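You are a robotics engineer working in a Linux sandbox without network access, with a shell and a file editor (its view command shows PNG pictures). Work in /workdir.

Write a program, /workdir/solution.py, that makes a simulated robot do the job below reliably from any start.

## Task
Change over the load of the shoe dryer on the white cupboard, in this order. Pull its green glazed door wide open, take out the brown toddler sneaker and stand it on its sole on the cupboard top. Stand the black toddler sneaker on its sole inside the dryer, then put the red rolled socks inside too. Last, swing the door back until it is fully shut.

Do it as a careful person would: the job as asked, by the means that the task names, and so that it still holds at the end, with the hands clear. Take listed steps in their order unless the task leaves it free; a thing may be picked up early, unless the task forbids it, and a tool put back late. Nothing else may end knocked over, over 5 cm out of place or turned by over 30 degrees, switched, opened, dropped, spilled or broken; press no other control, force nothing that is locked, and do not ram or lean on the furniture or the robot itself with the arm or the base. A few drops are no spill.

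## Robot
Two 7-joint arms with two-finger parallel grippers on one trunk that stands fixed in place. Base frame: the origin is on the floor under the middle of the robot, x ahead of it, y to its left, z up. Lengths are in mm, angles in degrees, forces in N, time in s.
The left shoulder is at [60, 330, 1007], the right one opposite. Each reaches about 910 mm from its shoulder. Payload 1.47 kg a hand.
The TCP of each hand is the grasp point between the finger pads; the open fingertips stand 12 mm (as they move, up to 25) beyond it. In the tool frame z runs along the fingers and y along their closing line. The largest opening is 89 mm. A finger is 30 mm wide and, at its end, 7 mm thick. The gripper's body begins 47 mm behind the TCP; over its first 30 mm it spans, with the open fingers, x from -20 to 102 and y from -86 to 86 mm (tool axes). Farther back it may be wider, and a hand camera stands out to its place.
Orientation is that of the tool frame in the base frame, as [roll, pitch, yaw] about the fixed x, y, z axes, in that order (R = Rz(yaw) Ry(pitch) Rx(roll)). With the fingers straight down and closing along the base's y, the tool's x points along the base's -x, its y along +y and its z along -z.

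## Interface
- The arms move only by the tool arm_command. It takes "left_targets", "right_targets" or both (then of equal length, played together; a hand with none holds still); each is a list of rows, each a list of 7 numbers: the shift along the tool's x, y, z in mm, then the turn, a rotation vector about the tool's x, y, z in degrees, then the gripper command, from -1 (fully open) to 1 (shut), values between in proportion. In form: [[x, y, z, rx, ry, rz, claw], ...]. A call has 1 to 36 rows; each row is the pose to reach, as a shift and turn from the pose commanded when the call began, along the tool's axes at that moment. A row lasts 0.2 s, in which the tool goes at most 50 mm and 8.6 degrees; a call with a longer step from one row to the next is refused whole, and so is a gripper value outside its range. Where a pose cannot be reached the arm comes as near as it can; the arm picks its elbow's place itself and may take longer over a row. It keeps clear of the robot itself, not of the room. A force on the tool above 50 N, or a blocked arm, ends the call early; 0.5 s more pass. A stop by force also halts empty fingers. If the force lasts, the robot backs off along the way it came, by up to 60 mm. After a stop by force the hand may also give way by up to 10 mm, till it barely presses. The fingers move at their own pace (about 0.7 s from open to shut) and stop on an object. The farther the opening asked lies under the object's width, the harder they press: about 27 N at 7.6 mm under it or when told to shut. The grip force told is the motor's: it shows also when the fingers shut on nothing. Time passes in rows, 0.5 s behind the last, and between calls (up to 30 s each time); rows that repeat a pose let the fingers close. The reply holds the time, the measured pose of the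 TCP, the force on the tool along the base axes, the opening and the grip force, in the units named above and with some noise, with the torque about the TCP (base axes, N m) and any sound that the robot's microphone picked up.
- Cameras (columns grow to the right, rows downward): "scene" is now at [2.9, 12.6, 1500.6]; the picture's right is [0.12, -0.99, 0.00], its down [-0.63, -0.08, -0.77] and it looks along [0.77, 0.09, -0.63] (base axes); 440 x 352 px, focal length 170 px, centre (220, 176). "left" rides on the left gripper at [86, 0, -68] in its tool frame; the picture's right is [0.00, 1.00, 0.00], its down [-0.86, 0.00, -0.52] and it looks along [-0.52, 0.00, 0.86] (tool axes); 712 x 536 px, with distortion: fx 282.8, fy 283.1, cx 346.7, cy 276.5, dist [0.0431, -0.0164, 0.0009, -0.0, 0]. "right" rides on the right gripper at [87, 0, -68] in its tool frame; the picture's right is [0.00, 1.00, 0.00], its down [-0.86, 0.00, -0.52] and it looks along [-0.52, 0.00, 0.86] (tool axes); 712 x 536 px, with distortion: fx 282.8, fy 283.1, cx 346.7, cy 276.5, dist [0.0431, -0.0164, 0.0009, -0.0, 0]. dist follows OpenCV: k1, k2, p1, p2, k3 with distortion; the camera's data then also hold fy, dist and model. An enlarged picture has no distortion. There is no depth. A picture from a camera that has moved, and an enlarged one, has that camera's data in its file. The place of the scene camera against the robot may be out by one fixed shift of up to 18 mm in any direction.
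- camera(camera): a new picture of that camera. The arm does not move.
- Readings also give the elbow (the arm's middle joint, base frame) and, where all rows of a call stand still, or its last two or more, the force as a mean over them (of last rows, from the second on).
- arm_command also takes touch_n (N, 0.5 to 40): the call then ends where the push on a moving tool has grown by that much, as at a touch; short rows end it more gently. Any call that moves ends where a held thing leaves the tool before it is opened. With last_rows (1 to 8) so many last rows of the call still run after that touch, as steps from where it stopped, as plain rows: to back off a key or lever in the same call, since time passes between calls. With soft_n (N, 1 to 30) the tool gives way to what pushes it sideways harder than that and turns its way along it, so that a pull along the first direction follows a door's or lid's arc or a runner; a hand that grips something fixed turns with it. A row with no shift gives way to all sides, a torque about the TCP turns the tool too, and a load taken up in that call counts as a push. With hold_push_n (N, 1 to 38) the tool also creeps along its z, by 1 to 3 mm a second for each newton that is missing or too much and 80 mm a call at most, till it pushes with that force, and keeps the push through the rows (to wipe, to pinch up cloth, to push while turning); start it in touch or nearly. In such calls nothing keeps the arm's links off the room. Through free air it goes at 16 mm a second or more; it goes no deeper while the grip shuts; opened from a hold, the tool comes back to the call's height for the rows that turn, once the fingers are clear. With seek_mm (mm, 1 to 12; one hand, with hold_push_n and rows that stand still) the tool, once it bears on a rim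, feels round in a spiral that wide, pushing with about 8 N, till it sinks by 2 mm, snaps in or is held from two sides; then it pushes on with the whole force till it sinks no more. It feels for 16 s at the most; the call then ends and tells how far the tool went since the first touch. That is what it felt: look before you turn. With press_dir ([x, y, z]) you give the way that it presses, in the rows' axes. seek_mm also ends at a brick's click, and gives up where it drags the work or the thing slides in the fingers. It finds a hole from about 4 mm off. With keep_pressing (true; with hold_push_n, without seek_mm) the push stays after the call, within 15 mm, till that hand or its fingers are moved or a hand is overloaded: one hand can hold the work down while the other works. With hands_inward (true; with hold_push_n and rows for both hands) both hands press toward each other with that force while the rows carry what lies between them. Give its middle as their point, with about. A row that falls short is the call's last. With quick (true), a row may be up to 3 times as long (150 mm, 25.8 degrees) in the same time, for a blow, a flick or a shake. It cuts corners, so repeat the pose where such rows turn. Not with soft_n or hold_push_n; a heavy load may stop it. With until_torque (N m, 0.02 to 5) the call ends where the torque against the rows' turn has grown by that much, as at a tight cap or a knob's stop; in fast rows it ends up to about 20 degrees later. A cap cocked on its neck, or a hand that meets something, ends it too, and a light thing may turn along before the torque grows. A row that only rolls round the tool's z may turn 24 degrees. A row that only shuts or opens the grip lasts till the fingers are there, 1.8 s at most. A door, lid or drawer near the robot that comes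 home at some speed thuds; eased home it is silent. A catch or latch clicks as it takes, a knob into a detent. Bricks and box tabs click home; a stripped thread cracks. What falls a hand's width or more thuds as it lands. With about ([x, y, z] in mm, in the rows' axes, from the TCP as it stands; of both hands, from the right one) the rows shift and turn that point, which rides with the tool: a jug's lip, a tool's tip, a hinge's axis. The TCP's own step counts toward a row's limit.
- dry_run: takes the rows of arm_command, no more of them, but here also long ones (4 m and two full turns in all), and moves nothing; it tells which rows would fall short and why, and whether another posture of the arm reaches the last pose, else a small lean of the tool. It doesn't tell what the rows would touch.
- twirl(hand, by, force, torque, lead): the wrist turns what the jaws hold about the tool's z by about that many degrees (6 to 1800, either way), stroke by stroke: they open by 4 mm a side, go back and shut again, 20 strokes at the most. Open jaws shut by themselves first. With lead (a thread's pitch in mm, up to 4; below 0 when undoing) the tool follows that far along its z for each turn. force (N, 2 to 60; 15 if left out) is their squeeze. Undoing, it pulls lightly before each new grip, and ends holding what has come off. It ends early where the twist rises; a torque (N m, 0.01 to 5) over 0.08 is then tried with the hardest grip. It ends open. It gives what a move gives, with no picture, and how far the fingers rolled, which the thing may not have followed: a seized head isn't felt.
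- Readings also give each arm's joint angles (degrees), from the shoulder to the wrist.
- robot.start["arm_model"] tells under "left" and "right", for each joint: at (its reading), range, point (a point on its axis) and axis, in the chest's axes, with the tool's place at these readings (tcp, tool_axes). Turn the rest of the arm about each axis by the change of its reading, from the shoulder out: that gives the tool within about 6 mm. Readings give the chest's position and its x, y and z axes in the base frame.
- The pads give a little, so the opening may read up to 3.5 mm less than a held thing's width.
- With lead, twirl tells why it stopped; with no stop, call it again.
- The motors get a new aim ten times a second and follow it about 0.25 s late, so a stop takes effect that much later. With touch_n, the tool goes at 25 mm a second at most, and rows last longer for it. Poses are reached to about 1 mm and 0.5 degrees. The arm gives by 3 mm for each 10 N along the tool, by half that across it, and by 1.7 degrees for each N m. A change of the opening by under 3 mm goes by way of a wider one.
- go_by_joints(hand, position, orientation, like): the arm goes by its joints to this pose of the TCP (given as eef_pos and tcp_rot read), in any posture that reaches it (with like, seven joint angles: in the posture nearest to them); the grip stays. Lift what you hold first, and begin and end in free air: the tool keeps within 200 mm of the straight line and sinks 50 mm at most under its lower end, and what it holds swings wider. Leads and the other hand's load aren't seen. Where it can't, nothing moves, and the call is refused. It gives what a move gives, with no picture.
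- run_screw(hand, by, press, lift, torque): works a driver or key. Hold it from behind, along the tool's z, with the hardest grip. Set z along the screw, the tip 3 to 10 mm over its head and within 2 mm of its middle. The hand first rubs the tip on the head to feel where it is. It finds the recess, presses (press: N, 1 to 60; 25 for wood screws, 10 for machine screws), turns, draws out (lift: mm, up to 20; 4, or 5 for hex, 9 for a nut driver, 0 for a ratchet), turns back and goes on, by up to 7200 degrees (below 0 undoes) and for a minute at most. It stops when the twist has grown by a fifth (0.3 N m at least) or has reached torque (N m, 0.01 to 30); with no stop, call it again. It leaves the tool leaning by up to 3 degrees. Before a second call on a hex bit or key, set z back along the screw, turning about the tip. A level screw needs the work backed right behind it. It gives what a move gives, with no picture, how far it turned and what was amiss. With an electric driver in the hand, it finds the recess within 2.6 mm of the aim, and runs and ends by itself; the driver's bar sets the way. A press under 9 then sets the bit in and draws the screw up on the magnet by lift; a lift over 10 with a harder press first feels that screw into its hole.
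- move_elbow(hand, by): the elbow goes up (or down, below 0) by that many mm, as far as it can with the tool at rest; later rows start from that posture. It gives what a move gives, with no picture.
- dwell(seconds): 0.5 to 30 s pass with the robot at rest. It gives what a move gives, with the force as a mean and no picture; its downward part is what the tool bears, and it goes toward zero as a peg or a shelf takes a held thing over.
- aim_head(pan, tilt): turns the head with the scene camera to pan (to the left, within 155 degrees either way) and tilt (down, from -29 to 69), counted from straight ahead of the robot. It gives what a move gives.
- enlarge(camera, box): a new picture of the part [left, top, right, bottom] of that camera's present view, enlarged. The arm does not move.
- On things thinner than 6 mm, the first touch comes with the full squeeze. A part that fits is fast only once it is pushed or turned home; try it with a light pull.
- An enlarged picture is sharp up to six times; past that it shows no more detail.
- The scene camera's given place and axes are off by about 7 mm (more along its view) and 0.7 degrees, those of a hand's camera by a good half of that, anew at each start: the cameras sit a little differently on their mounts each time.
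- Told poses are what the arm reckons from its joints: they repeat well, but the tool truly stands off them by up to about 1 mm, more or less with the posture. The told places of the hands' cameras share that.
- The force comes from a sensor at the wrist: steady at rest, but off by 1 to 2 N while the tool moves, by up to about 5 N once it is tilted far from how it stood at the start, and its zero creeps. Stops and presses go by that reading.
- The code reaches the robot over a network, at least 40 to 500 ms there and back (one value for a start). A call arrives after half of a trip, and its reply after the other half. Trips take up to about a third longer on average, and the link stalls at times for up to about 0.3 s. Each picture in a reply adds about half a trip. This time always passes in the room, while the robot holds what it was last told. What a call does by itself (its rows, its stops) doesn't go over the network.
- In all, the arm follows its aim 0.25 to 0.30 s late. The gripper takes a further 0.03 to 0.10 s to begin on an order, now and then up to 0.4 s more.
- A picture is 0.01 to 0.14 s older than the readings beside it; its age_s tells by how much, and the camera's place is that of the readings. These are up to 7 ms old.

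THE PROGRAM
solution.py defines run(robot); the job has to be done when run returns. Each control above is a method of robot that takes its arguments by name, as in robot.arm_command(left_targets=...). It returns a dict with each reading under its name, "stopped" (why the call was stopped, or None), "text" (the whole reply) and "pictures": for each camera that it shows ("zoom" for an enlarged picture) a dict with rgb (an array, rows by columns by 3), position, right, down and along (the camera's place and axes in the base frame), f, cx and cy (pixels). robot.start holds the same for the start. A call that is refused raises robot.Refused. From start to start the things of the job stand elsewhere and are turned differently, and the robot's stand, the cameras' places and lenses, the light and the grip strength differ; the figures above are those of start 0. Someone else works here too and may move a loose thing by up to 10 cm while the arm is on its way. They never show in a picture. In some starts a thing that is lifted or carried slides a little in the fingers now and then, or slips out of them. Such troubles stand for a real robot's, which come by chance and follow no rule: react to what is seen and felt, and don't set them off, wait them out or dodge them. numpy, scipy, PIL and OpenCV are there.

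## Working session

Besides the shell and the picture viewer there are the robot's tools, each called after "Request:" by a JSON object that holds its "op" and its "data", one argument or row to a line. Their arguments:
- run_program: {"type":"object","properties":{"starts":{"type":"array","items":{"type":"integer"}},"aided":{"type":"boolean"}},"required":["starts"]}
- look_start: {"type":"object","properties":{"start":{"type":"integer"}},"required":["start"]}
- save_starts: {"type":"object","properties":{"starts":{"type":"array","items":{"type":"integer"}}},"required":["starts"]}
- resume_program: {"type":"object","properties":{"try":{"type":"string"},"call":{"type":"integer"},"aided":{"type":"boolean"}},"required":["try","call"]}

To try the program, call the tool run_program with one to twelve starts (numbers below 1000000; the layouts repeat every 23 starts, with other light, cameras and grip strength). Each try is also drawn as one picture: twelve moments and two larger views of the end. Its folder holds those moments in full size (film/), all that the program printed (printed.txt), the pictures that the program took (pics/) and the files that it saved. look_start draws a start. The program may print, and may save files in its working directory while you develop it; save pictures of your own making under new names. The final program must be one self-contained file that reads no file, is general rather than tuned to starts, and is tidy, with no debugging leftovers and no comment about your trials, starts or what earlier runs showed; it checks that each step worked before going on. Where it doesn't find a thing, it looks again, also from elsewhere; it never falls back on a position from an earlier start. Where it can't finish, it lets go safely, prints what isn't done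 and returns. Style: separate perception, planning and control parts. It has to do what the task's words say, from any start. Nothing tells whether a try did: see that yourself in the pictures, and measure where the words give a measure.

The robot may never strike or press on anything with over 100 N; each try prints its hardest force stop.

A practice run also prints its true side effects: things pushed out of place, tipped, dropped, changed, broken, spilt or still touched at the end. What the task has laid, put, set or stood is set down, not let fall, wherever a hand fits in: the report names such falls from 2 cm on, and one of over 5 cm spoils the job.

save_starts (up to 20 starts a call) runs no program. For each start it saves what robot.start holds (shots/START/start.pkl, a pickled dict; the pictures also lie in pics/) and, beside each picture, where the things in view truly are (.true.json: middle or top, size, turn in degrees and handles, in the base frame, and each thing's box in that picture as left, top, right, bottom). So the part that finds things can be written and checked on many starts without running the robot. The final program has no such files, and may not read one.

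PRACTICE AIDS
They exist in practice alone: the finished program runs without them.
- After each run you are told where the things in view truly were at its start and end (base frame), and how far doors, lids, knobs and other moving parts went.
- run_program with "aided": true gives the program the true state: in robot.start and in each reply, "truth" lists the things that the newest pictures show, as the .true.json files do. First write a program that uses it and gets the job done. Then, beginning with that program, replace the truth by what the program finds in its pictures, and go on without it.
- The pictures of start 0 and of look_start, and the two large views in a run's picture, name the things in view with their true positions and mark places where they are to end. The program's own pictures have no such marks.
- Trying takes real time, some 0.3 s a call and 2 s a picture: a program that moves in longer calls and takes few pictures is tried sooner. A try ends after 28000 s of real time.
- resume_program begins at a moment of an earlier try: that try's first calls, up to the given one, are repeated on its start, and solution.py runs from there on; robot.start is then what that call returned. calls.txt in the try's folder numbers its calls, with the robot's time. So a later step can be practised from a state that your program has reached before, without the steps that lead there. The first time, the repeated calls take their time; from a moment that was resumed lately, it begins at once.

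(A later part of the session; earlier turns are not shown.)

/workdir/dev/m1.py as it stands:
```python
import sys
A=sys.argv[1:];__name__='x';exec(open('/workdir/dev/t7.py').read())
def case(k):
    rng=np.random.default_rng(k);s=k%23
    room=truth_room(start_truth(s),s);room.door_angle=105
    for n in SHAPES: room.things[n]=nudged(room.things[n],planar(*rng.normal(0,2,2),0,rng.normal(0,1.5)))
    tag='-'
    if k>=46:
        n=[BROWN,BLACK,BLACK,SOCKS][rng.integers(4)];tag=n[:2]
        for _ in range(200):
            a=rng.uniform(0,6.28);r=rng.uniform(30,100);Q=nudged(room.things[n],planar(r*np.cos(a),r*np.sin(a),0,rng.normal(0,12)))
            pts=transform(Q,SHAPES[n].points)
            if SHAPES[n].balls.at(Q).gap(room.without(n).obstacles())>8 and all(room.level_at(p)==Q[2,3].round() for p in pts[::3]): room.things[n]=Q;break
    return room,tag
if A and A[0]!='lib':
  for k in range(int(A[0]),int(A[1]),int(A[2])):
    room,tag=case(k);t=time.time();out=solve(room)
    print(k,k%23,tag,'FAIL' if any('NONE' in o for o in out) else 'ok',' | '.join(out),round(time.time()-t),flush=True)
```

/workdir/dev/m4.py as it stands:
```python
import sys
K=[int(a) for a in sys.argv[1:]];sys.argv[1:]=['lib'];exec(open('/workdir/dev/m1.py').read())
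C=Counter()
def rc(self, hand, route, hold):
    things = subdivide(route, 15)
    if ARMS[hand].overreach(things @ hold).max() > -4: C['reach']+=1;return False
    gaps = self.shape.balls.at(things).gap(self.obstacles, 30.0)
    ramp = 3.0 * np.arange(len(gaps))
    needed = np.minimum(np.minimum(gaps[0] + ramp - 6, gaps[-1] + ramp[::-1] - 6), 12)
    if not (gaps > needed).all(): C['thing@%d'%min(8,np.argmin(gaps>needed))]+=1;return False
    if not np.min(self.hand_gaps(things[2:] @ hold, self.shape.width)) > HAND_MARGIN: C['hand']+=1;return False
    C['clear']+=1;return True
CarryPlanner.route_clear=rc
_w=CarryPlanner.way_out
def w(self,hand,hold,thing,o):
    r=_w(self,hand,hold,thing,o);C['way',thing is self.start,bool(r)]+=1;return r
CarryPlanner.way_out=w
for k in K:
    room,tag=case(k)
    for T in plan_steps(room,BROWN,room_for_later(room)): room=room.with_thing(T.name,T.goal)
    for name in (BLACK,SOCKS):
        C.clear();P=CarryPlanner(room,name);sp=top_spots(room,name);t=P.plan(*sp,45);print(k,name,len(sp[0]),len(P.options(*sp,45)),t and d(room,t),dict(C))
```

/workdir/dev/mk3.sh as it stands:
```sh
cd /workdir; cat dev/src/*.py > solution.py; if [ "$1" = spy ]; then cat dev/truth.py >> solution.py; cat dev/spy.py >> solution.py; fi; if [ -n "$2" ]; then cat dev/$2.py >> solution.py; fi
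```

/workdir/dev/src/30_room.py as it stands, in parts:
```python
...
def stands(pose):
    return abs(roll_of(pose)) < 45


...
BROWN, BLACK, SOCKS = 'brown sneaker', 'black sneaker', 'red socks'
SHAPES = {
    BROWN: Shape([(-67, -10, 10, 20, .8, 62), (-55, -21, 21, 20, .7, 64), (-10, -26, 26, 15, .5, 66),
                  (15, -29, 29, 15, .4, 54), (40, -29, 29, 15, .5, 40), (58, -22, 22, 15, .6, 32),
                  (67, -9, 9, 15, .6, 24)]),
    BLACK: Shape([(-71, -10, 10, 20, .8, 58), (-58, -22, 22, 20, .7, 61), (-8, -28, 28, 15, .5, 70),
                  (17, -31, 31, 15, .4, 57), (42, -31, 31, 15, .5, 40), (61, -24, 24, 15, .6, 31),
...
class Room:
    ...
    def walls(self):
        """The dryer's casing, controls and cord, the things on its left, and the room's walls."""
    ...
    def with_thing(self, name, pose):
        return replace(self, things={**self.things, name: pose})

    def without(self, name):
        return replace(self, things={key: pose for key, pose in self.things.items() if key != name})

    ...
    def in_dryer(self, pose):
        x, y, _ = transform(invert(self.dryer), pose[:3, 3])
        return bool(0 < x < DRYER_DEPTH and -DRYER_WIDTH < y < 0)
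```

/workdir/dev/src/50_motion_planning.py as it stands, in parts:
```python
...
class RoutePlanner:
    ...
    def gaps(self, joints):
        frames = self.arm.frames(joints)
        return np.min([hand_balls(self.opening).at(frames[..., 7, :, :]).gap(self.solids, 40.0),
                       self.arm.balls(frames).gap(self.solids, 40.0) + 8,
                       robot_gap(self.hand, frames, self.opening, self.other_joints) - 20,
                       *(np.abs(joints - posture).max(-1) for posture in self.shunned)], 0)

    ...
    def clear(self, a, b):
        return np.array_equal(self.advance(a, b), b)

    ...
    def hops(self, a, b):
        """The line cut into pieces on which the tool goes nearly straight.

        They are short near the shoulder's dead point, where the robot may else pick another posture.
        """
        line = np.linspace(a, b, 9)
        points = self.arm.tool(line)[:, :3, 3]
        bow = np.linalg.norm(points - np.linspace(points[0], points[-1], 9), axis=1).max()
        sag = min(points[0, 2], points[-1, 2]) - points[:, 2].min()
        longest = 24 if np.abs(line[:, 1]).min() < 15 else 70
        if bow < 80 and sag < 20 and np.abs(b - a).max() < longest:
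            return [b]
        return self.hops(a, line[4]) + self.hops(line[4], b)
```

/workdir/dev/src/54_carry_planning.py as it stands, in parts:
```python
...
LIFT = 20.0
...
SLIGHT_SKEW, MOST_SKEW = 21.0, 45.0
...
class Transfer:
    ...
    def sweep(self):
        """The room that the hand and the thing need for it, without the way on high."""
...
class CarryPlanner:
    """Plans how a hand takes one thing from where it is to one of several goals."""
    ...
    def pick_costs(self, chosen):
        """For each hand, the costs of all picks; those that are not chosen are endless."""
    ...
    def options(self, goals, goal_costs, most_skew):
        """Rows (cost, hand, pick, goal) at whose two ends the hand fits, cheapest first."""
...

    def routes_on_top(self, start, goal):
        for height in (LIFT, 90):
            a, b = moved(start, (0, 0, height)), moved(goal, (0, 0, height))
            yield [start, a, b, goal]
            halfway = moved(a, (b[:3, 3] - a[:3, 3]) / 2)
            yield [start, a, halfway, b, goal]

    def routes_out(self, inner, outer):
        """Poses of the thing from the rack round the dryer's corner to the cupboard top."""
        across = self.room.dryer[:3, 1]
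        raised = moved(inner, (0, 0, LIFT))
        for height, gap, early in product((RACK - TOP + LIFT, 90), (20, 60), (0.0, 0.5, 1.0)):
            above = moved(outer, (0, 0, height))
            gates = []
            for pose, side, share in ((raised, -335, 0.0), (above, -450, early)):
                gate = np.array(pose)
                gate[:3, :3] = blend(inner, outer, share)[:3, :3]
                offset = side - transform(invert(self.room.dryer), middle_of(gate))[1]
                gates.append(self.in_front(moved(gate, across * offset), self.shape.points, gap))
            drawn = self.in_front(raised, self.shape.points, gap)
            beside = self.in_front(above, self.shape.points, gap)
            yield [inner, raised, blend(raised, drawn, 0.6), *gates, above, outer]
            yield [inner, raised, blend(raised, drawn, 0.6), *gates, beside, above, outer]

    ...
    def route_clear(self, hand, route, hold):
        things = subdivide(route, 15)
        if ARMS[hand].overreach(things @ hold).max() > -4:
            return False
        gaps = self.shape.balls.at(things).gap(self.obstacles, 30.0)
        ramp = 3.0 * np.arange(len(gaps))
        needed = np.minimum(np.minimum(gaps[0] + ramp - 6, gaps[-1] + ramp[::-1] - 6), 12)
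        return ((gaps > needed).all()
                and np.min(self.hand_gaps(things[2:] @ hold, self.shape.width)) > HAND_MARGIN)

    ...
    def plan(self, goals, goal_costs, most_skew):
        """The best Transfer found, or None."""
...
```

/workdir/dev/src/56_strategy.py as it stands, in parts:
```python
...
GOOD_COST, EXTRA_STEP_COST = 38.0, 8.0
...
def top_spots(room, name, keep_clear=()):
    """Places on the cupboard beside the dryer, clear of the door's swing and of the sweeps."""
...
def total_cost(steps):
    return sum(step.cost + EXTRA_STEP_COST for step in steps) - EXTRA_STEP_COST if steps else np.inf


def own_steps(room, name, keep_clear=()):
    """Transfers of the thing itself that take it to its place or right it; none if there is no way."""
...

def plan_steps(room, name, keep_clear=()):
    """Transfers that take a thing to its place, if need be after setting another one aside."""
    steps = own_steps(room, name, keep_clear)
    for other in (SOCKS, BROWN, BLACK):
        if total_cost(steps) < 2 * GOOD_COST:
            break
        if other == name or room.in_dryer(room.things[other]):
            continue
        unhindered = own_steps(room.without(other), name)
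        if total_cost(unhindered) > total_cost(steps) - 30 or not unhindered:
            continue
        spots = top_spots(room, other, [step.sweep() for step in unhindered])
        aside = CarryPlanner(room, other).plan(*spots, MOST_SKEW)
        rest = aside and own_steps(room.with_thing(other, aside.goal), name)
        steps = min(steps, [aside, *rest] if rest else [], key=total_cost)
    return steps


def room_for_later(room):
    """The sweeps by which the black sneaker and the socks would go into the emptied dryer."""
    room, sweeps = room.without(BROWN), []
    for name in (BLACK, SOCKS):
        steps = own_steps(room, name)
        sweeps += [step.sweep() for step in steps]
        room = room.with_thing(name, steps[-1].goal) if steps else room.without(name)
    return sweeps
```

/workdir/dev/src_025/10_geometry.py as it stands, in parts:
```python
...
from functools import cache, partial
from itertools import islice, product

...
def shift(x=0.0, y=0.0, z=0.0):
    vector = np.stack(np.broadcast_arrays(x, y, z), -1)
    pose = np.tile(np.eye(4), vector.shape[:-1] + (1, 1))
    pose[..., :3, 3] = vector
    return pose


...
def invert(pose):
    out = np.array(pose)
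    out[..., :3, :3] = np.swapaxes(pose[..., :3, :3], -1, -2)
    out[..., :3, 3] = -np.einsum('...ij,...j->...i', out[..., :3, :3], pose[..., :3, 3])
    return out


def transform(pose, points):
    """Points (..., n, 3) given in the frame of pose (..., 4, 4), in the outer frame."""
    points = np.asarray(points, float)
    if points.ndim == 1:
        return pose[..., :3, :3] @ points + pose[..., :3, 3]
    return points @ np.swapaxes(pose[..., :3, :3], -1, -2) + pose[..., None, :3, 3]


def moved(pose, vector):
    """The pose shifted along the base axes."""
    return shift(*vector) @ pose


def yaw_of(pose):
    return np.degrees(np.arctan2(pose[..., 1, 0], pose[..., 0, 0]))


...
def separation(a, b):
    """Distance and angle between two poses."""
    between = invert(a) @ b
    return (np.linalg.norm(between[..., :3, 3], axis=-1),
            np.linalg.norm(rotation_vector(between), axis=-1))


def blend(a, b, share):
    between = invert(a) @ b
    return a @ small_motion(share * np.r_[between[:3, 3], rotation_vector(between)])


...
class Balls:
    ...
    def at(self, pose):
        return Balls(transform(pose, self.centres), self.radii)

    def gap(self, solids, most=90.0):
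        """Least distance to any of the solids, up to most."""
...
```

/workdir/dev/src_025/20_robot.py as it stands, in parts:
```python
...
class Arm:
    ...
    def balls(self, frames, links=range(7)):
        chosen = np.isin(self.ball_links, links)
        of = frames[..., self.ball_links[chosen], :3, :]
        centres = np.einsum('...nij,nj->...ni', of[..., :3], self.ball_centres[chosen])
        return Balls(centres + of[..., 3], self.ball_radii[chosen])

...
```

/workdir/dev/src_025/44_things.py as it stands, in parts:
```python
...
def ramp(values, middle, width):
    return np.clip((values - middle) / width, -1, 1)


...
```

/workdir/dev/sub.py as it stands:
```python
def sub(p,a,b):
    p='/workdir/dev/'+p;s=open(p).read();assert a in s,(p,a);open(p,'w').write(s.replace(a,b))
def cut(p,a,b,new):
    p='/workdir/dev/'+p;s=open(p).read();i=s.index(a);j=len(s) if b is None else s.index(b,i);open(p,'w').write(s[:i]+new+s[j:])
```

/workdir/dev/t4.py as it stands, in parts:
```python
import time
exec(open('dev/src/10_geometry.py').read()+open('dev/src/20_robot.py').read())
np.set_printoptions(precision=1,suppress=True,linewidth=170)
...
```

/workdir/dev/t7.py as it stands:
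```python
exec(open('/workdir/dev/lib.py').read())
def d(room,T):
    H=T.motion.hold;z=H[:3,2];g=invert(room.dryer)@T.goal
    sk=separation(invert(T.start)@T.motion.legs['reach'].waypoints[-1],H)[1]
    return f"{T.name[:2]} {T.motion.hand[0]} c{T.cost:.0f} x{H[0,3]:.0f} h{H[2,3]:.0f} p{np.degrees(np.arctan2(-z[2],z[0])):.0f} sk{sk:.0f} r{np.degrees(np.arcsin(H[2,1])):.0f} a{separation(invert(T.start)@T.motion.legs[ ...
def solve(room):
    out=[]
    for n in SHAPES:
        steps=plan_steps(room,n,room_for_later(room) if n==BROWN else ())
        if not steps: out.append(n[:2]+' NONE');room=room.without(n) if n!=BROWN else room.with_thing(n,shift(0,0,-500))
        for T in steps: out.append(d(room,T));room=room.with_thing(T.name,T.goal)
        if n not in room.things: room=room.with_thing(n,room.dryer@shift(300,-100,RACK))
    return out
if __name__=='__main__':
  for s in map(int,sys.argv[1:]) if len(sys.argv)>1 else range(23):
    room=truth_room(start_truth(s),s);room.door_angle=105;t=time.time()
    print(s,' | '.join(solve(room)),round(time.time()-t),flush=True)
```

```bash
cd /workdir/dev && cat > e8.py <<'EOF'
from sub import *
C='src/54_carry_planning.py'
sub(C,'''        ramp = 3.0 * np.arange(len(gaps))
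        needed = np.minimum(np.minimum(gaps[0] + ramp - 6, gaps[-1] + ramp[::-1] - 6), 12)
''','''        from_ends = np.linalg.norm(things[:, None, :2, 3] - things[[0, -1], :2, 3], axis=2)
        needed = np.minimum((gaps[[0, -1]] - 5 + from_ends / 5).min(1), 12)
''')
cut(C,'    def routes_on_top','    def routes_out','''    def routes_on_top(self, start, goal):
        for first, last in (LIFT, LIFT), (90, 90), (LIFT, 90), (90, LIFT):
            a, b = moved(start, (0, 0, first)), moved(goal, (0, 0, last))
            halfway = moved(a, (b[:3, 3] - a[:3, 3]) * (0.5, 0.5, 0) + (0, 0, max(first, last) - first))
            yield [start, a, blend(halfway, b @ shift(*transform(invert(b), halfway[:3, 3])), 0.5), b, goal]
            yield [start, a, halfway, b, goal]

''')
cut(C,'    def routes_on_top','    def routes_out','''    def routes_on_top(self, start, goal):
        """Low or high, and turning the thing all along the way or only on its second half."""
        heights = (LIFT, LIFT), (90, 90), (LIFT, 90), (90, LIFT)
        for (first, last), early in product(heights, (0.5, 0.0)):
            a, b = moved(start, (0, 0, first)), moved(goal, (0, 0, last))
            halfway = moved(blend(a, b, 0.5), (0, 0, abs(last - first) / 2))
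            halfway[:3, :3] = blend(a, b, early)[:3, :3]
            yield [start, a, halfway, b, goal]

''')
sub('src/30_room.py','''    def without(self, name):
        return replace(self, things={key: pose for key, pose in self.things.items() if key != name})''','''    def without(self, *names):
        return replace(self, things={key: pose for key, pose in self.things.items() if key not in names})''')
cut('src/56_strategy.py','def plan_steps','def room_for_later','''def set_aside(room, names, sweeps):
    """Transfers that take these things out of the sweeps, and the room after them."""
    steps = []
    for name in names:
        step = CarryPlanner(room, name).plan(*top_spots(room, name, sweeps), MOST_SKEW)
        if step and max(separation(step.start, step.goal)) > 15:
            steps.append(step)
            room = room.with_thing(name, step.goal)
    return steps, room


def plan_steps(room, name, keep_clear=()):
    """Transfers that take a thing to its place, if need be after setting others aside."""
    steps = own_steps(room, name, keep_clear)
    loose = [other for other in (SOCKS, BROWN, BLACK)
             if other != name and not room.in_dryer(room.things[other]) and stands(room.things[other])]
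    for others in [*permutations(loose, 1), *permutations(loose, 2)]:
        if total_cost(steps) < 2 * GOOD_COST:
            break
        unhindered = own_steps(room.without(*others), name)
        if unhindered and total_cost(unhindered) < total_cost(steps) - 30:
            first, cleared = set_aside(room, others, [step.sweep() for step in unhindered])
            rest = first and own_steps(cleared, name)
            steps = min(steps, first + rest if rest else [], key=total_cost)
    return steps


''')
sub('src/10_geometry.py','from itertools import islice, product','from itertools import islice, permutations, product')
EOF
python3 e8.py; export OMP_NUM_THREADS=1 OPENBLAS_NUM_THREADS=1; for k in 64 72 88; do python3 m1.py $k $((k+1)) 1; done
```

```text
64 18 bl ok br r c26 x15 h26 p147 sk10 r0 a0 w89 (172,-473,-150) | re r c24 x0 h34 p58 sk0 r0 a0 w89 (153,-606,0) | bl r c47 x-34 h50 p124 sk20 r-24 a8 w89 (20,-568,120) | bl l c12 x15 h26 p135 sk0 r0 a0 w89 (122,-140,180) | re r c8 x-17 h30 p45 sk0 r0 a0 w89 (94,-280,0) 32
72 3 bl ok br r c24 x0 h36 p148 sk0 r12 a0 w89 (307,-546,175) | bl r c12 x15 h32 p90 sk10 r-12 a0 w89 (100,-510,-170) | bl r c11 x15 h26 p135 sk0 r0 a0 w89 (122,-140,-165) | re r c8 x-17 h30 p45 sk0 r0 a0 w89 (94,-260,-0) 12
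88 19 re ok br r c11 x15 h26 p147 sk0 r0 a0 w89 (75,-509,-143) | bl r c25 x0 h42 p90 sk10 r24 a8 w89 (97,-697,-173) | bl r c13 x15 h26 p135 sk0 r0 a0 w89 (122,-140,180) | re r c10 x15 h30 p147 sk0 r0 a0 w89 (94,-260,180) 11
```

```bash
cd /workdir/dev && export OMP_NUM_THREADS=1 OPENBLAS_NUM_THREADS=1; (nohup python3 m1.py 46 400 2 > o1.txt 2>&1 &); (nohup python3 m1.py 47 400 2 > o2.txt 2>&1 &); cd /workdir; sh dev/mk3.sh spy; python3 -m py_compile solution.py
```

```text
(no output)
```

Request:
{"op": "run_program", "data": {
  "starts": [28,33,10,13,18,14,1,22],
  "aided": true
}}

```text
start 28: the program ran to its end; ended at 348 s after 184 calls; force stops 0; side effects: none; picture: runs/029_start28/film.png
truly, at the start (base frame, mm): shoe dryer door middle [569.0, 160.0, 953.0], turned to 0.0 degrees (shut 0.0, open 110.0); right toddler suede sneaker middle [680.0, 120.0, 869.0], turned -180.0 degrees; shoe-care cupboard top top [755.0, 350.0, 800.0], turned -90.0 degrees; right toddler mesh sneaker middle [732.0, -184.0, 835.0], turned 41.0 degrees; shoe dryer top [740.0, 170.0, 836.0], turned 90.0 degrees; rolled socks middle [579.0, -139.0, 830.0], turned 106.0 degrees; start button of the shoe dryer middle [557.0, 20.0, 1128.0], slid to -0.0 (shut 0.0, open 4.0); shoe dryer middle [756.0, 170.0, 977.0], turned 90.0 degrees
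truly, at the end (base frame, mm): shoe dryer door middle [569.0, 160.0, 953.0], turned to 0.0 degrees (shut 0.0, open 110.0); right toddler suede sneaker middle [852.0, -217.0, 833.0], turned -122.0 degrees; shoe-care cupboard top top [755.0, 350.0, 800.0], turned -90.0 degrees; right toddler mesh sneaker middle [683.0, 212.0, 871.0], turned 13.0 degrees; shoe dryer top [740.0, 170.0, 836.0], turned 90.0 degrees; rolled socks middle [661.0, 92.0, 866.0], turned 0.0 degrees
truly, parts that move: shoe dryer door turns from 0 (shut) to 110 (open) degrees: 0 at the start, 0 to 105.9 on the way, 0 at the end; start button of the shoe dryer slides from 0 (shut) to 4 (open) mm: -0 at the start, -0 to -0 on the way, -0 at the end; right shoe-care cupboard door turns from 0 (shut) to 108 (open) degrees: 0 at the start, 0 to 0 on the way, 0 at the end; shoe dryer fan turns from 0 (shut) to 360 (open) degrees: -0 at the start, -0 to -0 on the way, -0 at the end
PLAN t102 brown r c20 x15 h26 p147 sk0 r0 a0 top
PLAN t153 black r c25 x-17 h46 p45 sk0 r0 a0 in
PLAN t193 red s r c12 x15 h30 p147 sk0 r0 a0 in
  astray [ 63.1   0.1 -13.1  97.5  -6.8  21.8   5.2] [ 24.    0.2 -24.1  -0.2   1.    0.   -0.6]
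  astray [ 45.1  -0.1  -1.4  92.4 -12.8  31.3  -9.6] [ 37.7  -0.1 -37.7   0.3  -0.1  -0.3   0. ]
  astray [ 27.2  -0.3  10.3  87.4 -18.8  40.8 -24.5] [ 51.1  -0.1 -51.    0.1  -0.2  -0.4   0.1]
  astray [  9.2  -0.5  22.   82.3 -24.8  50.3 -39.4] [ 64.5  -0.2 -64.    0.2  -1.    0.1   0.4]
  astray [ -8.7  -0.7  33.7  77.3 -30.8  59.8 -54.2] [ 77.8  -0.1 -76.8  -0.1  -1.5   0.5   0.6]
  astray [-44.6  -1.1  57.1  67.2 -42.9  78.8 -84. ] [ 26.3   0.1 -25.8   0.2  -0.5   0.1   0.4]
  astray [ 11.  -34.    1.5 127.7  42.9  16.4 -13. ] [102.1 -17.2 -40.4 -25.9  52.4 -78.4 -90.3]

start 33: the program ran to its end; ended at 338 s after 194 calls; force stops 0; side effects: none; picture: runs/029_start33/film.png
truly, at the start (base frame, mm): shoe dryer door middle [619.0, 110.0, 953.0], turned to 0.0 degrees (shut 0.0, open 110.0); right toddler suede sneaker middle [730.0, 70.0, 869.0], turned -180.0 degrees; shoe-care cupboard top top [805.0, 300.0, 800.0], turned -90.0 degrees; right toddler mesh sneaker middle [774.0, -134.0, 835.0], turned 4.0 degrees; shoe dryer top [790.0, 120.0, 836.0], turned 90.0 degrees; rolled socks middle [732.0, -261.0, 830.0], turned -16.0 degrees; start button of the shoe dryer middle [608.0, -30.0, 1128.0], slid to -0.0 (shut 0.0, open 4.0)
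truly, at the end (base frame, mm): shoe dryer door middle [619.0, 110.0, 953.0], turned to 0.0 degrees (shut 0.0, open 110.0); right toddler suede sneaker middle [901.0, -268.0, 833.0], turned -151.0 degrees; right toddler mesh sneaker middle [733.0, 179.0, 871.0], turned -180.0 degrees; shoe dryer top [790.0, 120.0, 836.0], turned 90.0 degrees; rolled socks middle [711.0, 62.0, 865.0], turned 0.0 degrees
truly, parts that move: shoe dryer door turns from 0 (shut) to 110 (open) degrees: 0 at the start, 0 to 104.5 on the way, 0 at the end; start button of the shoe dryer slides from 0 (shut) to 4 (open) mm: -0 at the start, -0 to -0 on the way, -0 at the end; shoe dryer fan turns from 0 (shut) to 360 (open) degrees: -0 at the start, -0 to -0 on the way, -0 at the end; right shoe-care cupboard door turns from 0 (shut) to 108 (open) degrees: 0 at the start, 0 to 0 on the way, 0 at the end
PLAN t93 brown r c24 x0 h30 p147 sk0 r0 a0 top
PLAN t142 black r c35 x0 h46 p70 sk10 r-24 a8 top
PLAN t171 black l c11 x15 h26 p135 sk0 r0 a0 in
PLAN t209 red s r c8 x-17 h30 p45 sk0 r0 a0 in

start 10: the program ran to its end; ended at 380 s after 214 calls; force stops 0; side effects: none; picture: runs/029_start10/film.png
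truly, at the start (base frame, mm): shoe dryer door middle [619.0, 110.0, 953.0], turned to 0.0 degrees (shut 0.0, open 110.0); right toddler suede sneaker middle [730.0, 70.0, 869.0], turned -180.0 degrees; right toddler mesh sneaker middle [774.0, -134.0, 835.0], turned 4.0 degrees; rolled socks middle [732.0, -261.0, 830.0], turned -16.0 degrees; start button of the shoe dryer middle [608.0, -30.0, 1128.0], slid to -0.0 (shut 0.0, open 4.0)
truly, at the end (base frame, mm): shoe dryer door middle [619.0, 110.0, 953.0], turned to 0.0 degrees (shut 0.0, open 110.0); right toddler suede sneaker middle [877.0, -282.0, 833.0], turned -152.0 degrees; right toddler mesh sneaker middle [732.0, 180.0, 871.0], turned -180.0 degrees; shoe dryer top [790.0, 120.0, 836.0], turned 90.0 degrees; rolled socks middle [710.0, 62.0, 866.0], turned 0.0 degrees
truly, parts that move: shoe dryer door turns from 0 (shut) to 110 (open) degrees: 0 at the start, 0 to 104.5 on the way, 0 at the end; start button of the shoe dryer slides from 0 (shut) to 4 (open) mm: -0 at the start, -0 to -0 on the way, -0 at the end; shoe dryer fan turns from 0 (shut) to 360 (open) degrees: -0 at the start, -0 to -0 on the way, -0 at the end; right shoe-care cupboard door turns from 0 (shut) to 108 (open) degrees: 0 at the start, 0 to 0 on the way, 0 at the end
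PLAN t97 brown r c19 x0 h36 p148 sk10 r-12 a0 top
PLAN t150 black r c34 x0 h46 p70 sk10 r-24 a8 top
  seen black sneaker shot 14 err [-0.2 -0.6 -2. ] tilt 0 changed [18.6  0. ] roll 0 judge 0.95 0.86
  examined black roll 0 yaw 122 [ 595.7 -218.4  835. ] true (0, 122.0, [596.0, -218.0, 835.0]) shot 17
PLAN t211 black l c11 x15 h26 p135 sk0 r0 a0 in
PLAN t247 red s r c8 x-17 h30 p45 sk0 r0 a0 in

start 13: the program ran to its end; ended at 372 s after 198 calls; force stops 0; side effects: none; picture: runs/029_start13/film.png
truly, at the start (base frame, mm): shoe dryer door middle [635.0, 306.0, 953.0], turned to 0.0 degrees (shut 0.0, open 110.0); right toddler suede sneaker middle [744.0, 259.0, 869.0], turned 177.0 degrees; shoe-care cupboard top top [855.0, 450.0, 800.0], turned -90.0 degrees; right toddler mesh sneaker middle [779.0, 39.0, 835.0], turned -3.0 degrees; shoe dryer top [806.0, 306.0, 836.0], turned 87.0 degrees; rolled socks middle [761.0, -116.0, 830.0], turned 126.0 degrees; start button of the shoe dryer middle [616.0, 166.0, 1128.0], slid to -0.0 (shut 0.0, open 4.0); shoe dryer middle [822.0, 305.0, 977.0], turned 87.0 degrees; right kids boot middle [730.0, 609.0, 857.0], turned 180.0 degrees
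truly, at the end (base frame, mm): shoe dryer door middle [635.0, 306.0, 953.0], turned to 0.0 degrees (shut 0.0, open 110.0); right toddler suede sneaker middle [673.0, 35.0, 833.0], turned -120.0 degrees; right toddler mesh sneaker middle [756.0, 392.0, 871.0], turned 8.0 degrees; shoe dryer top [806.0, 307.0, 836.0], turned 87.0 degrees; rolled socks middle [731.0, 229.0, 866.0], turned 159.0 degrees; start button of the shoe dryer middle [616.0, 167.0, 1128.0], slid to -0.0 (shut 0.0, open 4.0)
truly, parts that move: shoe dryer door turns from 0 (shut) to 110 (open) degrees: 0 at the start, 0 to 102.9 on the way, 0 at the end; start button of the shoe dryer slides from 0 (shut) to 4 (open) mm: -0 at the start, -0 to -0 on the way, -0 at the end; shoe dryer fan turns from 0 (shut) to 360 (open) degrees: -0 at the start, -0 to -0 on the way, 0 at the end; right shoe-care cupboard door turns from 0 (shut) to 108 (open) degrees: 0 at the start, 0 to 0 on the way, 0 at the end
PLAN t124 brown l c48 x15 h32 p148 sk0 r12 a0 top
PLAN t163 black r c24 x-17 h48 p57 sk10 r-12 a8 top
  seen black sneaker shot 12 err [ 1.5  0.1 -2.5] tilt 0 changed [62.5  3. ] roll 0 judge 0.99 0.98
  examined black roll 0 yaw 1 [839.5  22.1 835. ] true (0, 1.0, [838.0, 23.0, 835.0]) shot 14
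PLAN t195 black l c31 x-17 h46 p45 sk10 r0 a0 in
PLAN t242 red s l c17 x-17 h30 p45 sk10 r0 a0 in

start 18: the program ran to its end; ended at 407 s after 221 calls; force stops 0; side effects: none; picture: runs/029_start18/film.png
truly, at the start (base frame, mm): shoe dryer door middle [619.0, 210.0, 953.0], turned to 0.0 degrees (shut 0.0, open 110.0); right toddler suede sneaker middle [730.0, 170.0, 869.0], turned -180.0 degrees; shoe-care cupboard top top [805.0, 400.0, 800.0], turned -90.0 degrees; right toddler mesh sneaker middle [849.0, -68.0, 835.0], turned 143.0 degrees; shoe dryer top [790.0, 220.0, 836.0], turned 90.0 degrees; rolled socks middle [816.0, -218.0, 830.0], turned 5.0 degrees; start button of the shoe dryer middle [607.0, 70.0, 1128.0], slid to -0.0 (shut 0.0, open 4.0)
truly, at the end (base frame, mm): shoe dryer door middle [619.0, 210.0, 953.0], turned to 0.0 degrees (shut 0.0, open 110.0); right toddler suede sneaker middle [671.0, -115.0, 833.0], turned 140.0 degrees; right toddler mesh sneaker middle [731.0, 277.0, 871.0], turned 175.0 degrees; shoe dryer top [790.0, 220.0, 836.0], turned 90.0 degrees; rolled socks middle [710.0, 143.0, 866.0], turned 5.0 degrees
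truly, parts that move: shoe dryer door turns from 0 (shut) to 110 (open) degrees: 0 at the start, 0 to 105.7 on the way, 0 at the end; start button of the shoe dryer slides from 0 (shut) to 4 (open) mm: -0 at the start, -0 to -0 on the way, -0 at the end; shoe dryer fan turns from 0 (shut) to 360 (open) degrees: -0 at the start, -0 to -0 on the way, -0 at the end; right shoe-care cupboard door turns from 0 (shut) to 108 (open) degrees: 0 at the start, 0 to 0 on the way, 0 at the end
PLAN t117 brown r c38 x15 h26 p147 sk10 r0 a0 top
PLAN t182 black r c27 x15 h38 p110 sk0 r-24 a8 top
PLAN t219 black l c18 x15 h26 p135 sk0 r0 a0 in
  astray [ 60.2   2.2 -31.9  91.3  12.7  24.1  19.2] [-20.2  -0.5  20.6   0.3  -2.2  -0.2   1.4]
PLAN t263 red s r c11 x-17 h30 p45 sk10 r0 a0 in

start 14: the program ran to its end; ended at 342 s after 192 calls; force stops 0; side effects: none; picture: runs/029_start14/film.png
truly, at the start (base frame, mm): shoe dryer door middle [569.0, 60.0, 953.0], turned to 0.0 degrees (shut 0.0, open 110.0); right toddler suede sneaker middle [680.0, 20.0, 869.0], turned -180.0 degrees; shoe-care cupboard top top [755.0, 250.0, 800.0], turned -90.0 degrees; right toddler mesh sneaker middle [704.0, -233.0, 835.0], turned 101.0 degrees; shoe dryer top [740.0, 70.0, 836.0], turned 90.0 degrees; rolled socks middle [569.0, -246.0, 830.0], turned 87.0 degrees; start button of the shoe dryer middle [558.0, -80.0, 1128.0], slid to -0.0 (shut 0.0, open 4.0); shoe dryer middle [756.0, 70.0, 977.0], turned 90.0 degrees
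truly, at the end (base frame, mm): shoe dryer door middle [569.0, 60.0, 953.0], turned to 0.0 degrees (shut 0.0, open 110.0); right toddler suede sneaker middle [834.0, -319.0, 833.0], turned -123.0 degrees; right toddler mesh sneaker middle [689.0, 153.0, 871.0], turned 17.0 degrees; shoe dryer top [740.0, 70.0, 836.0], turned 90.0 degrees; rolled socks middle [669.0, 31.0, 866.0], turned 14.0 degrees
truly, parts that move: shoe dryer door turns from 0 (shut) to 110 (open) degrees: 0 at the start, 0 to 104.3 on the way, 0 at the end; start button of the shoe dryer slides from 0 (shut) to 4 (open) mm: -0 at the start, -0 to -0 on the way, -0 at the end; shoe dryer fan turns from 0 (shut) to 360 (open) degrees: -0 at the start, -0 to -0 on the way, -0 at the end; right shoe-care cupboard door turns from 0 (shut) to 108 (open) degrees: 0 at the start, 0 to 0 on the way, 0 at the end
PLAN t81 brown r c18 x15 h26 p147 sk0 r0 a0 top
PLAN t128 black r c28 x-34 h44 p44 sk0 r12 a0 in
  seen black sneaker shot 12 err [10.3 -6.7 -2. ] tilt 0 changed [45.2  3. ] roll 0 judge 0.98 0.93
  examined black roll 0 yaw 106 [ 687.6 -327.9  835. ] true (0, 107.0, [686.0, -329.0, 835.0]) shot 15
PLAN t189 black r c28 x-17 h46 p45 sk10 r0 a0 in
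PLAN t225 red s r c12 x15 h30 p135 sk0 r0 a0 in

start 1: the program ran to its end; ended at 373 s after 202 calls; force stops 0; side effects: none; picture: runs/029_start1/film.png
truly, at the start (base frame, mm): shoe dryer door middle [595.0, 73.0, 953.0], turned to 0.0 degrees (shut 0.0, open 110.0); right toddler suede sneaker middle [700.0, 17.0, 869.0], turned 172.0 degrees; shoe-care cupboard top top [805.0, 200.0, 800.0], turned -90.0 degrees; right toddler mesh sneaker middle [784.0, -349.0, 835.0], turned 90.0 degrees; shoe dryer top [766.0, 59.0, 836.0], turned 82.0 degrees; rolled socks middle [632.0, -342.0, 830.0], turned -103.0 degrees; start button of the shoe dryer middle [564.0, -64.0, 1128.0], slid to -0.0 (shut 0.0, open 4.0); shoe dryer middle [782.0, 57.0, 977.0], turned 82.0 degrees; right kids boot middle [680.0, 360.0, 857.0], turned -180.0 degrees
truly, at the end (base frame, mm): shoe dryer door middle [595.0, 73.0, 953.0], turned to 0.0 degrees (shut 0.0, open 110.0); right toddler suede sneaker middle [695.0, -221.0, 833.0], turned -166.0 degrees; right toddler mesh sneaker middle [723.0, 144.0, 871.0], turned 13.0 degrees; shoe dryer top [766.0, 59.0, 836.0], turned 82.0 degrees; rolled socks middle [680.0, 11.0, 866.0], turned 172.0 degrees
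truly, parts that move: shoe dryer door turns from 0 (shut) to 110 (open) degrees: 0 at the start, 0 to 103.9 on the way, 0 at the end; start button of the shoe dryer slides from 0 (shut) to 4 (open) mm: -0 at the start, -0 to -0 on the way, -0 at the end; shoe dryer fan turns from 0 (shut) to 360 (open) degrees: -0 at the start, -0 to -0 on the way, 0 at the end; right shoe-care cupboard door turns from 0 (shut) to 108 (open) degrees: 0 at the start, 0 to 0 on the way, 0 at the end
PLAN t85 brown r c19 x0 h36 p148 sk0 r12 a0 top
PLAN t140 black r c32 x-34 h44 p44 sk10 r12 a0 in
  seen black sneaker shot 13 err [-1.1 -0.6 -2. ] tilt 0 changed [55.   4.5] roll 0 judge 0.81 0.84
  astray [ 25.6 -54.9 -47.1 118.  -10.5  53.5 -30.8] [-33.2  20.8  13.5  -1.1  38.7   4.7 -28.1]
  examined black roll 0 yaw 98 [ 737.8 -374.8  835. ] true (0, 98.0, [736.0, -374.0, 835.0]) shot 16
PLAN t199 black r c35 x-34 h44 p44 sk10 r12 a0 in
PLAN t234 red s r c12 x-17 h30 p33 sk0 r0 a0 in

start 22: the program ran to its end; ended at 299 s after 167 calls; force stops 0; side effects: none; picture: runs/029_start22/film.png
truly, at the start (base frame, mm): shoe dryer door middle [569.0, 60.0, 953.0], turned to 0.0 degrees (shut 0.0, open 110.0); right toddler suede sneaker middle [680.0, 20.0, 869.0], turned -180.0 degrees; shoe-care cupboard top top [755.0, 250.0, 800.0], turned -90.0 degrees; right toddler mesh sneaker middle [718.0, -316.0, 835.0], turned -131.0 degrees; shoe dryer top [740.0, 70.0, 836.0], turned 90.0 degrees; rolled socks middle [575.0, -274.0, 830.0], turned 22.0 degrees; start button of the shoe dryer middle [557.0, -80.0, 1128.0], slid to -0.0 (shut 0.0, open 4.0); shoe dryer middle [756.0, 70.0, 977.0], turned 90.0 degrees
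truly, at the end (base frame, mm): shoe dryer door middle [569.0, 60.0, 953.0], turned to 0.0 degrees (shut 0.0, open 110.0); right toddler suede sneaker middle [847.0, -314.0, 833.0], turned -134.0 degrees; right toddler mesh sneaker middle [687.0, 127.0, 871.0], turned 179.0 degrees; shoe dryer top [740.0, 70.0, 836.0], turned 90.0 degrees; rolled socks middle [662.0, 12.0, 866.0], turned 0.0 degrees
truly, parts that move: shoe dryer door turns from 0 (shut) to 110 (open) degrees: 0 at the start, 0 to 103.6 on the way, 0 at the end; start button of the shoe dryer slides from 0 (shut) to 4 (open) mm: -0 at the start, -0 to -0 on the way, -0 at the end; shoe dryer fan turns from 0 (shut) to 360 (open) degrees: -0 at the start, -0 to -0 on the way, -0 at the end; right shoe-care cupboard door turns from 0 (shut) to 108 (open) degrees: 0 at the start, 0 to 0 on the way, 0 at the end
PLAN t95 brown r c26 x0 h36 p148 sk0 r-12 a0 top
  astray [ 33.6 -15.3   0.6 132.6 -15.4 -20.5   0.1] [-30.5  -0.7  20.9  -4.1 -29.   -3.2  31.7]
PLAN t142 black r c13 x15 h26 p135 sk0 r0 a0 in
PLAN t178 red s r c11 x-17 h30 p33 sk0 r0 a0 in
```

```bash
cd /workdir && for s in 28 1 22; do grep -B7 -A6 astray runs/029_start$s/log.txt | cut -c1-170; echo ======; done; grep -c astray runs/029*/log.txt; grep -c ' J ' runs/029*/log.txt
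```

```text
   SHOT 14 right carry_out<carry_out<bring
  seen black sneaker shot 14 err [-0.1 -1.7 -0.2] tilt 0 changed [1.  1.5] roll 0 judge 0.99 0.87
PLAN t193 red s r c12 x15 h30 p147 sk0 r0 a0 in
196.9 r J [508.6, 244.8, 925.0] F [0.0, -0.2, 0.2]
199.1 r J [438.7, 278.2, 1087.5] F [-0.2, -0.5, 0.3]
200.4 r J [370.4, 254.7, 1251.5] F [-0.1, -0.3, 0.2]
201.7 r J [427.5, 219.4, 1264.0] F [-0.3, 0.2, 0.5]
  astray [ 81.    0.3 -24.8 102.5  -0.8  12.3  20.1] [ 10.3   0.1 -10.4  -0.    0.4  -0.1  -0.4]
203.2 r J [483.8, 170.3, 1276.9] F [-0.2, 0.0, 0.5]
  astray [ 63.1   0.1 -13.1  97.5  -6.8  21.8   5.2] [ 24.    0.2 -24.1  -0.2   1.    0.   -0.6]
205.0 r J [536.3, 105.0, 1291.5] F [-0.4, 0.2, 0.4]
  astray [ 45.1  -0.1  -1.4  92.4 -12.8  31.3  -9.6] [ 37.7  -0.1 -37.7   0.3  -0.1  -0.3   0. ]
207.1 r J [581.0, 27.1, 1309.4] F [0.1, 0.0, 0.5]
  astray [ 27.2  -0.3  10.3  87.4 -18.8  40.8 -24.5] [ 51.1  -0.1 -51.    0.1  -0.2  -0.4   0.1]
209.4 r J [612.6, -64.4, 1328.7] F [-0.1, -0.1, 0.1]
  astray [  9.2  -0.5  22.   82.3 -24.8  50.3 -39.4] [ 64.5  -0.2 -64.    0.2  -1.    0.1   0.4]
211.9 r J [626.6, -162.4, 1352.5] F [-0.2, 0.3, 0.3]
  astray [ -8.7  -0.7  33.7  77.3 -30.8  59.8 -54.2] [ 77.8  -0.1 -76.8  -0.1  -1.5   0.5   0.6]
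214.6 r J [620.3, -264.5, 1377.8] F [0.0, 0.1, 0.0]
  astray [-26.7  -0.9  45.4  72.2 -36.8  69.3 -69.1] [ 10.5   0.1 -10.3   0.2  -0.2   0.    0.1]
216.1 r J [591.0, -364.5, 1405.9] F [-0.2, -0.3, -0.1]
  astray [-44.6  -1.1  57.1  67.2 -42.9  78.8 -84. ] [ 26.3   0.1 -25.8   0.2  -0.5   0.1   0.4]
218.3 r J [666.7, -376.9, 1210.4] F [0.2, 0.3, -0.1]
219.6 r J [674.5, -340.2, 1046.9] F [0.5, 0.2, 0.0]
221.3 r J [601.5, -203.2, 925.1] F [0.2, -0.3, 0.0]
   SHOT 15 right approach<carry_out<carry_out
  seen red socks shot 15 err [-0.9 -4.2  0.5] tilt 0 changed [2.3 1.5] roll 0 judge 0.98 0.98
223.6 r 5 [601.5, -200.9, 862.6] F [0.4, -0.2, 0.3] w 88.9 0.0
--
250.2 r J [463.9, 268.3, 1156.2] F [-0.1, -0.4, 0.8]
251.6 r J [430.7, 237.7, 1189.2] F [0.1, 0.1, 0.5]
253.0 r J [402.8, 173.5, 1187.3] F [0.0, -0.3, 0.0]
254.4 r J [489.7, 26.2, 1222.5] F [0.0, 0.2, 0.6]
255.6 r J [517.7, -150.8, 1251.4] F [0.3, -0.9, 0.4]
257.2 r J [357.9, -469.2, 1283.4] F [-0.1, 0.5, -0.4]
262.8 l J [533.3, 224.8, 1320.5] F [-0.1, -0.6, 0.5]
  astray [ 11.  -34.    1.5 127.7  42.9  16.4 -13. ] [102.1 -17.2 -40.4 -25.9  52.4 -78.4 -90.3]
264.5 l J [483.1, 123.1, 1279.0] F [0.3, -0.4, 0.5]
265.9 l J [506.0, 106.8, 1127.6] F [0.2, -0.3, 0.3]
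267.2 l J [495.9, 161.7, 934.1] F [0.0, -0.1, 0.4]
   SHOT 18 left views<find<check_load
  seen black sneaker shot 18 err [-1.1 -3.6 -3.2] tilt 0 changed [3. 3.] roll 0 judge 1.01 0.84
  seen red socks shot 18 err [-0.  -4.3 -0.7] tilt 2 changed [1.  1.5] roll 0 judge 0.95 0.95
======
   SHOT 15 left views<examine<find
186.9 l J [557.7, -210.4, 1328.0] F [1.1, 0.0, 3.7]
188.3 l J [647.4, 48.7, 1334.9] F [0.8, 0.3, 2.8]
189.8 l J [607.2, 267.8, 1334.3] F [1.0, 0.3, 2.9]
192.0 l J [493.2, 409.1, 1319.0] F [1.1, 0.6, 1.6]
193.4 l J [357.9, 468.7, 1282.9] F [0.9, 1.2, 1.3]
195.5 r J [417.7, -588.8, 1252.9] F [1.9, -0.1, 0.8]
  astray [ 25.6 -54.9 -47.1 118.  -10.5  53.5 -30.8] [-33.2  20.8  13.5  -1.1  38.7   4.7 -28.1]
198.8 r J [598.8, -498.9, 952.1] F [1.1, -0.1, 0.4]
   SHOT 16 right views<examine<find
  examined black roll 0 yaw 98 [ 737.8 -374.8  835. ] true (0, 98.0, [736.0, -374.0, 835.0]) shot 16
PLAN t199 black r c35 x-34 h44 p44 sk10 r12 a0 in
206.7 r J [693.2, -487.3, 987.6] F [0.8, -0.1, 0.6]
208.3 r J [731.7, -450.2, 924.9] F [0.2, 0.1, 0.1]
--
238.8 r J [423.3, 16.3, 951.7] F [-0.4, 0.1, 0.2]
240.1 r J [287.6, 12.0, 998.3] F [-0.8, 0.4, 0.7]
241.4 r J [176.5, 16.0, 992.3] F [-1.0, 0.7, 0.2]
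243.6 r J [404.9, -120.5, 1101.4] F [-0.3, 0.1, 0.1]
245.0 r J [512.4, -411.1, 1233.6] F [1.0, -0.4, 0.0]
246.1 r J [551.0, -393.5, 1156.5] F [0.4, -0.5, 0.4]
248.0 r J [575.5, -380.9, 1079.7] F [0.3, 0.0, 0.4]
  astray [-28.7   1.3  22.5  99.1   1.7  71.9 -19.7] [ 12.2  -0.1 -12.4   0.1   0.3   0.   -0.2]
249.5 r J [589.0, -365.8, 1014.4] F [-0.2, 0.1, 0.4]
250.8 r J [595.7, -349.6, 972.1] F [-0.4, 0.0, 0.2]
252.9 r J [618.8, -420.2, 1084.8] F [0.5, 0.5, 0.3]
254.2 r J [617.4, -410.3, 924.6] F [0.4, 0.4, 0.7]
   SHOT 20 right approach<carry_out<carry_out
  seen brown sneaker shot 20 err [0.  2.2 2.6] tilt 0 changed [1. 0.] roll 0 judge 0.91 0.93
======
  fit dryer scene True [ 1.1 -3.   0.4]
16.0 r J [321.3, -97.6, 980.6] F [0.2, -0.1, -0.2]
17.5 r J [372.2, -35.4, 962.1] F [0.0, 0.0, -0.3]
18.6 r J [386.7, -14.9, 950.3] F [0.4, -0.1, -0.1]
19.8 r J [394.8, -3.6, 940.3] F [0.1, 0.1, 0.0]
20.9 r J [396.7, 1.0, 935.4] F [0.0, 0.0, 0.1]
22.0 r J [391.6, 1.4, 942.2] F [0.2, -0.2, -0.3]
  astray [ 75.5  -2.6  -8.7 154.7  58.9 -34.7 -10.5] [-14.1  -0.1  13.5   0.3  -1.3   0.6   1.4]
23.3 r J [377.5, -0.9, 961.8] F [0.6, 0.1, 0.1]
24.4 r J [349.6, -2.1, 995.1] F [0.2, 0.2, 0.3]
   SHOT 3 right views<survey_room<run
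  fit dryer right True [ 0.3 -0.9  0.3]
26.9 r J [380.2, 26.6, 996.3] F [0.1, 0.3, 0.1]
28.0 r J [407.5, 50.6, 1013.1] F [0.1, 0.3, -0.1]
--
  seen brown sneaker shot 8 err [ 2.1 -0.5 -0. ] tilt 0 changed [0 0] roll 0 judge 0.98 0.86
  seen red socks shot 8 err [3.8 4.7 6.5] tilt 0 changed [11.9  6. ] roll 0 judge 0.83 0.98
PLAN t95 brown r c26 x0 h36 p148 sk0 r-12 a0 top
103.5 l J [490.8, 240.3, 1183.6] F [0.0, -0.2, -0.1]
105.2 l J [358.1, 469.3, 1282.8] F [0.0, 0.1, -0.1]
109.4 r J [554.3, -294.8, 1281.3] F [0.4, 0.1, -0.1]
111.2 r J [503.1, 22.6, 1256.7] F [0.4, 0.3, -0.5]
  astray [ 33.6 -15.3   0.6 132.6 -15.4 -20.5   0.1] [-30.5  -0.7  20.9  -4.1 -29.   -3.2  31.7]
113.0 r J [495.0, 121.4, 1200.1] F [0.4, 0.0, -0.2]
114.2 r J [490.2, 170.3, 1127.9] F [0.2, 0.2, -0.4]
115.8 r J [453.7, 142.1, 956.9] F [0.2, -0.2, -0.1]
117.6 r J [569.8, 22.0, 917.1] F [0.0, -0.1, 0.0]
119.7 r 1 [571.0, 20.2, 916.4] F [-0.1, 0.1, -0.1] w 88.8 0.0
   SHOT 9 right approach<carry_out<carry_out
--
142.5 r 7 [819.6, -357.6, 925.3] F [0.2, 0.2, -0.1] w 88.8 0.0
   SHOT 11 right carry_out<carry_out<bring
  seen brown sneaker shot 11 err [0.1 0.4 0.5] tilt 0 changed [4.  1.5] roll 0 judge 0.89 0.94
PLAN t142 black r c13 x15 h26 p135 sk0 r0 a0 in
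145.9 r J [764.5, -351.1, 1111.7] F [0.0, 0.2, -0.2]
147.8 r J [731.7, -335.4, 1210.1] F [-0.1, 0.0, -0.2]
148.9 r J [683.2, -342.3, 1305.5] F [-0.3, 0.1, 0.1]
  astray [ 16.9  -1.6 -16.   88.4 -10.6  41.6 -51.7] [-14.2   0.2  13.8  -0.2   1.1   0.2  -0.8]
151.1 r J [632.6, -376.8, 1371.4] F [0.2, 0.1, -0.2]
152.3 r J [600.6, -432.3, 1387.5] F [-0.1, 0.5, -0.2]
153.9 r J [637.4, -505.7, 1243.7] F [0.5, 0.1, -0.2]
155.3 r J [682.4, -360.4, 924.2] F [-0.2, 0.1, -0.4]
   SHOT 12 right approach<carry_out<carry_out
  seen brown sneaker shot 12 err [ 0.1  0.4 -1. ] tilt 0 changed [0.  1.5] roll 0 judge 0.93 0.92
======
runs/029_start1/log.txt:2
runs/029_start10/log.txt:1
runs/029_start13/log.txt:3
runs/029_start14/log.txt:2
runs/029_start18/log.txt:7
runs/029_start22/log.txt:3
runs/029_start28/log.txt:9
runs/029_start33/log.txt:2
runs/029_start1/log.txt:115
runs/029_start10/log.txt:120
runs/029_start13/log.txt:113
runs/029_start14/log.txt:107
runs/029_start18/log.txt:129
runs/029_start22/log.txt:87
runs/029_start28/log.txt:105
runs/029_start33/log.txt:103
```

```bash
cd /workdir/dev; cat o1.txt o2.txt | wc -l; grep -h FAIL o1.txt o2.txt; sed -i 's/longest = 24 if np.abs(line\[:, 1\]).min() < 15 else 70/longest = 24 if np.abs(line[:, 1]).min() < 15 else 42/' src/50_motion_planning.py; grep -n "longest" src/50_motion_planning.py
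```

```text
169
177 16 br FAIL br NONE | bl r c22 x15 h34 p160 sk0 r0 a0 w89 (111,-160,-135) | re r c16 x15 h30 p135 sk10 r0 a0 w89 (79,-280,180) 15
209 2 br FAIL br NONE | bl r c25 x-17 h46 p45 sk0 r0 a0 w89 (122,-140,0) | re r c24 x15 h36 p136 sk10 r12 a0 w89 (101,-260,-165) 26
173:        longest = 24 if np.abs(line[:, 1]).min() < 15 else 42
174:        if bow < 80 and sag < 20 and np.abs(b - a).max() < longest:
```

```bash
cd /workdir/dev && export OMP_NUM_THREADS=1 OPENBLAS_NUM_THREADS=1; cat > m5.py <<'EOF'
import sys
K=[int(a) for a in sys.argv[1:]];sys.argv[1:]=[];exec(open('/workdir/dev/m4.py').read())
K=[177,209]
for k in K:
    room,tag=case(k);L=invert(room.dryer)@room.things[BROWN];print(k,L[:3,3],yaw_of(L),SHAPES[BROWN].balls.at(room.things[BROWN]).gap(room.walls()))
    for sk in (21,45):
        C.clear();P=CarryPlanner(room,BROWN);sp=top_spots(room,BROWN);t=P.plan(*sp,sk);print(k,sk,len(sp[0]),len(P.options(*sp,sk)),t and d(room,t),dict(C))
        pc=P.pick_costs(P.grasps.skew<=sk);print({h:(np.isfinite(c).sum(),c.min().round()) for h,c in pc.items()})
EOF
sed -i 's/^def rc(self/def rc_old(self/; s/^CarryPlanner.route_clear=rc/_rc=CarryPlanner.route_clear\ndef rc(self,*a):\n    r=_rc(self,*a);C["route",bool(r)]+=1;return r\nCarryPlanner.route_clear=rc/' m4.py; python3 m5.py
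```

```text
177 [ 160.6 -335.8  836. ] -168.990005664645 12.072552805157613
177 21 1085 0 None {}
{'right': (np.int64(0), np.float64(inf)), 'left': (np.int64(0), np.float64(inf))}
177 45 1085 0 None {}
{'right': (np.int64(0), np.float64(inf)), 'left': (np.int64(0), np.float64(inf))}
209 [ 150.8 -338.5  836. ] 164.05967223515256 10.215638924991879
209 21 781 131 None {('way', True, True): 32, ('way', False, False): 17, ('way', True, False): 36, ('way', False, True): 24, ('route', False): 576}
{'right': (np.int64(10), np.float64(19.0)), 'left': (np.int64(10), np.float64(19.0))}
209 45 781 367 None {('way', True, True): 32, ('way', False, False): 17, ('way', True, False): 109, ('way', False, True): 24, ('route', False): 576}
{'right': (np.int64(38), np.float64(19.0)), 'left': (np.int64(56), np.float64(19.0))}
```

```bash
cd /workdir && grep -E "seen .* changed \[ ?([3-9][0-9]|1[0-9][0-9])|GONE" runs/01[2-5]*/log.txt runs/02[69]*/log.txt | cut -c1-150; ls runs | wc -l
```

```text
runs/014_start16/log.txt:  seen red socks shot 24 err [-1.9 -1.2  1. ] tilt 44 changed [72.8  1.5] judge 0.86 0.94
runs/015_start14/log.txt:  seen black sneaker shot 22 err [  0.9  -6.1 -22.5] tilt 96 changed [194.1  19.3] judge 1.00 0.74
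runs/015_start14/log.txt:  GONE black sneaker shot 42
runs/015_start15/log.txt:  seen red socks shot 31 err [-1.7 -3.2  0.5] tilt 0 changed [55.8  0. ] judge 0.97 0.98
runs/015_start18/log.txt:  seen black sneaker shot 28 err [-0.6 -1.5 -0. ] tilt 0 changed [30.6  3. ] judge 0.98 0.82
runs/015_start19/log.txt:  seen black sneaker shot 25 err [ 1.8  1.3 -0. ] tilt 0 changed [106.7   1.5] judge 0.99 0.94
runs/015_start19/log.txt:  seen black sneaker shot 32 err [ 0.5 -1.  -2. ] tilt 0 changed [103.6   6.1] judge 0.80 0.75
runs/029_start1/log.txt:  seen black sneaker shot 13 err [-1.1 -0.6 -2. ] tilt 0 changed [55.   4.5] roll 0 judge 0.81 0.84
runs/029_start13/log.txt:  seen black sneaker shot 12 err [ 1.5  0.1 -2.5] tilt 0 changed [62.5  3. ] roll 0 judge 0.99 0.98
runs/029_start14/log.txt:  seen black sneaker shot 12 err [10.3 -6.7 -2. ] tilt 0 changed [45.2  3. ] roll 0 judge 0.98 0.93
73
```

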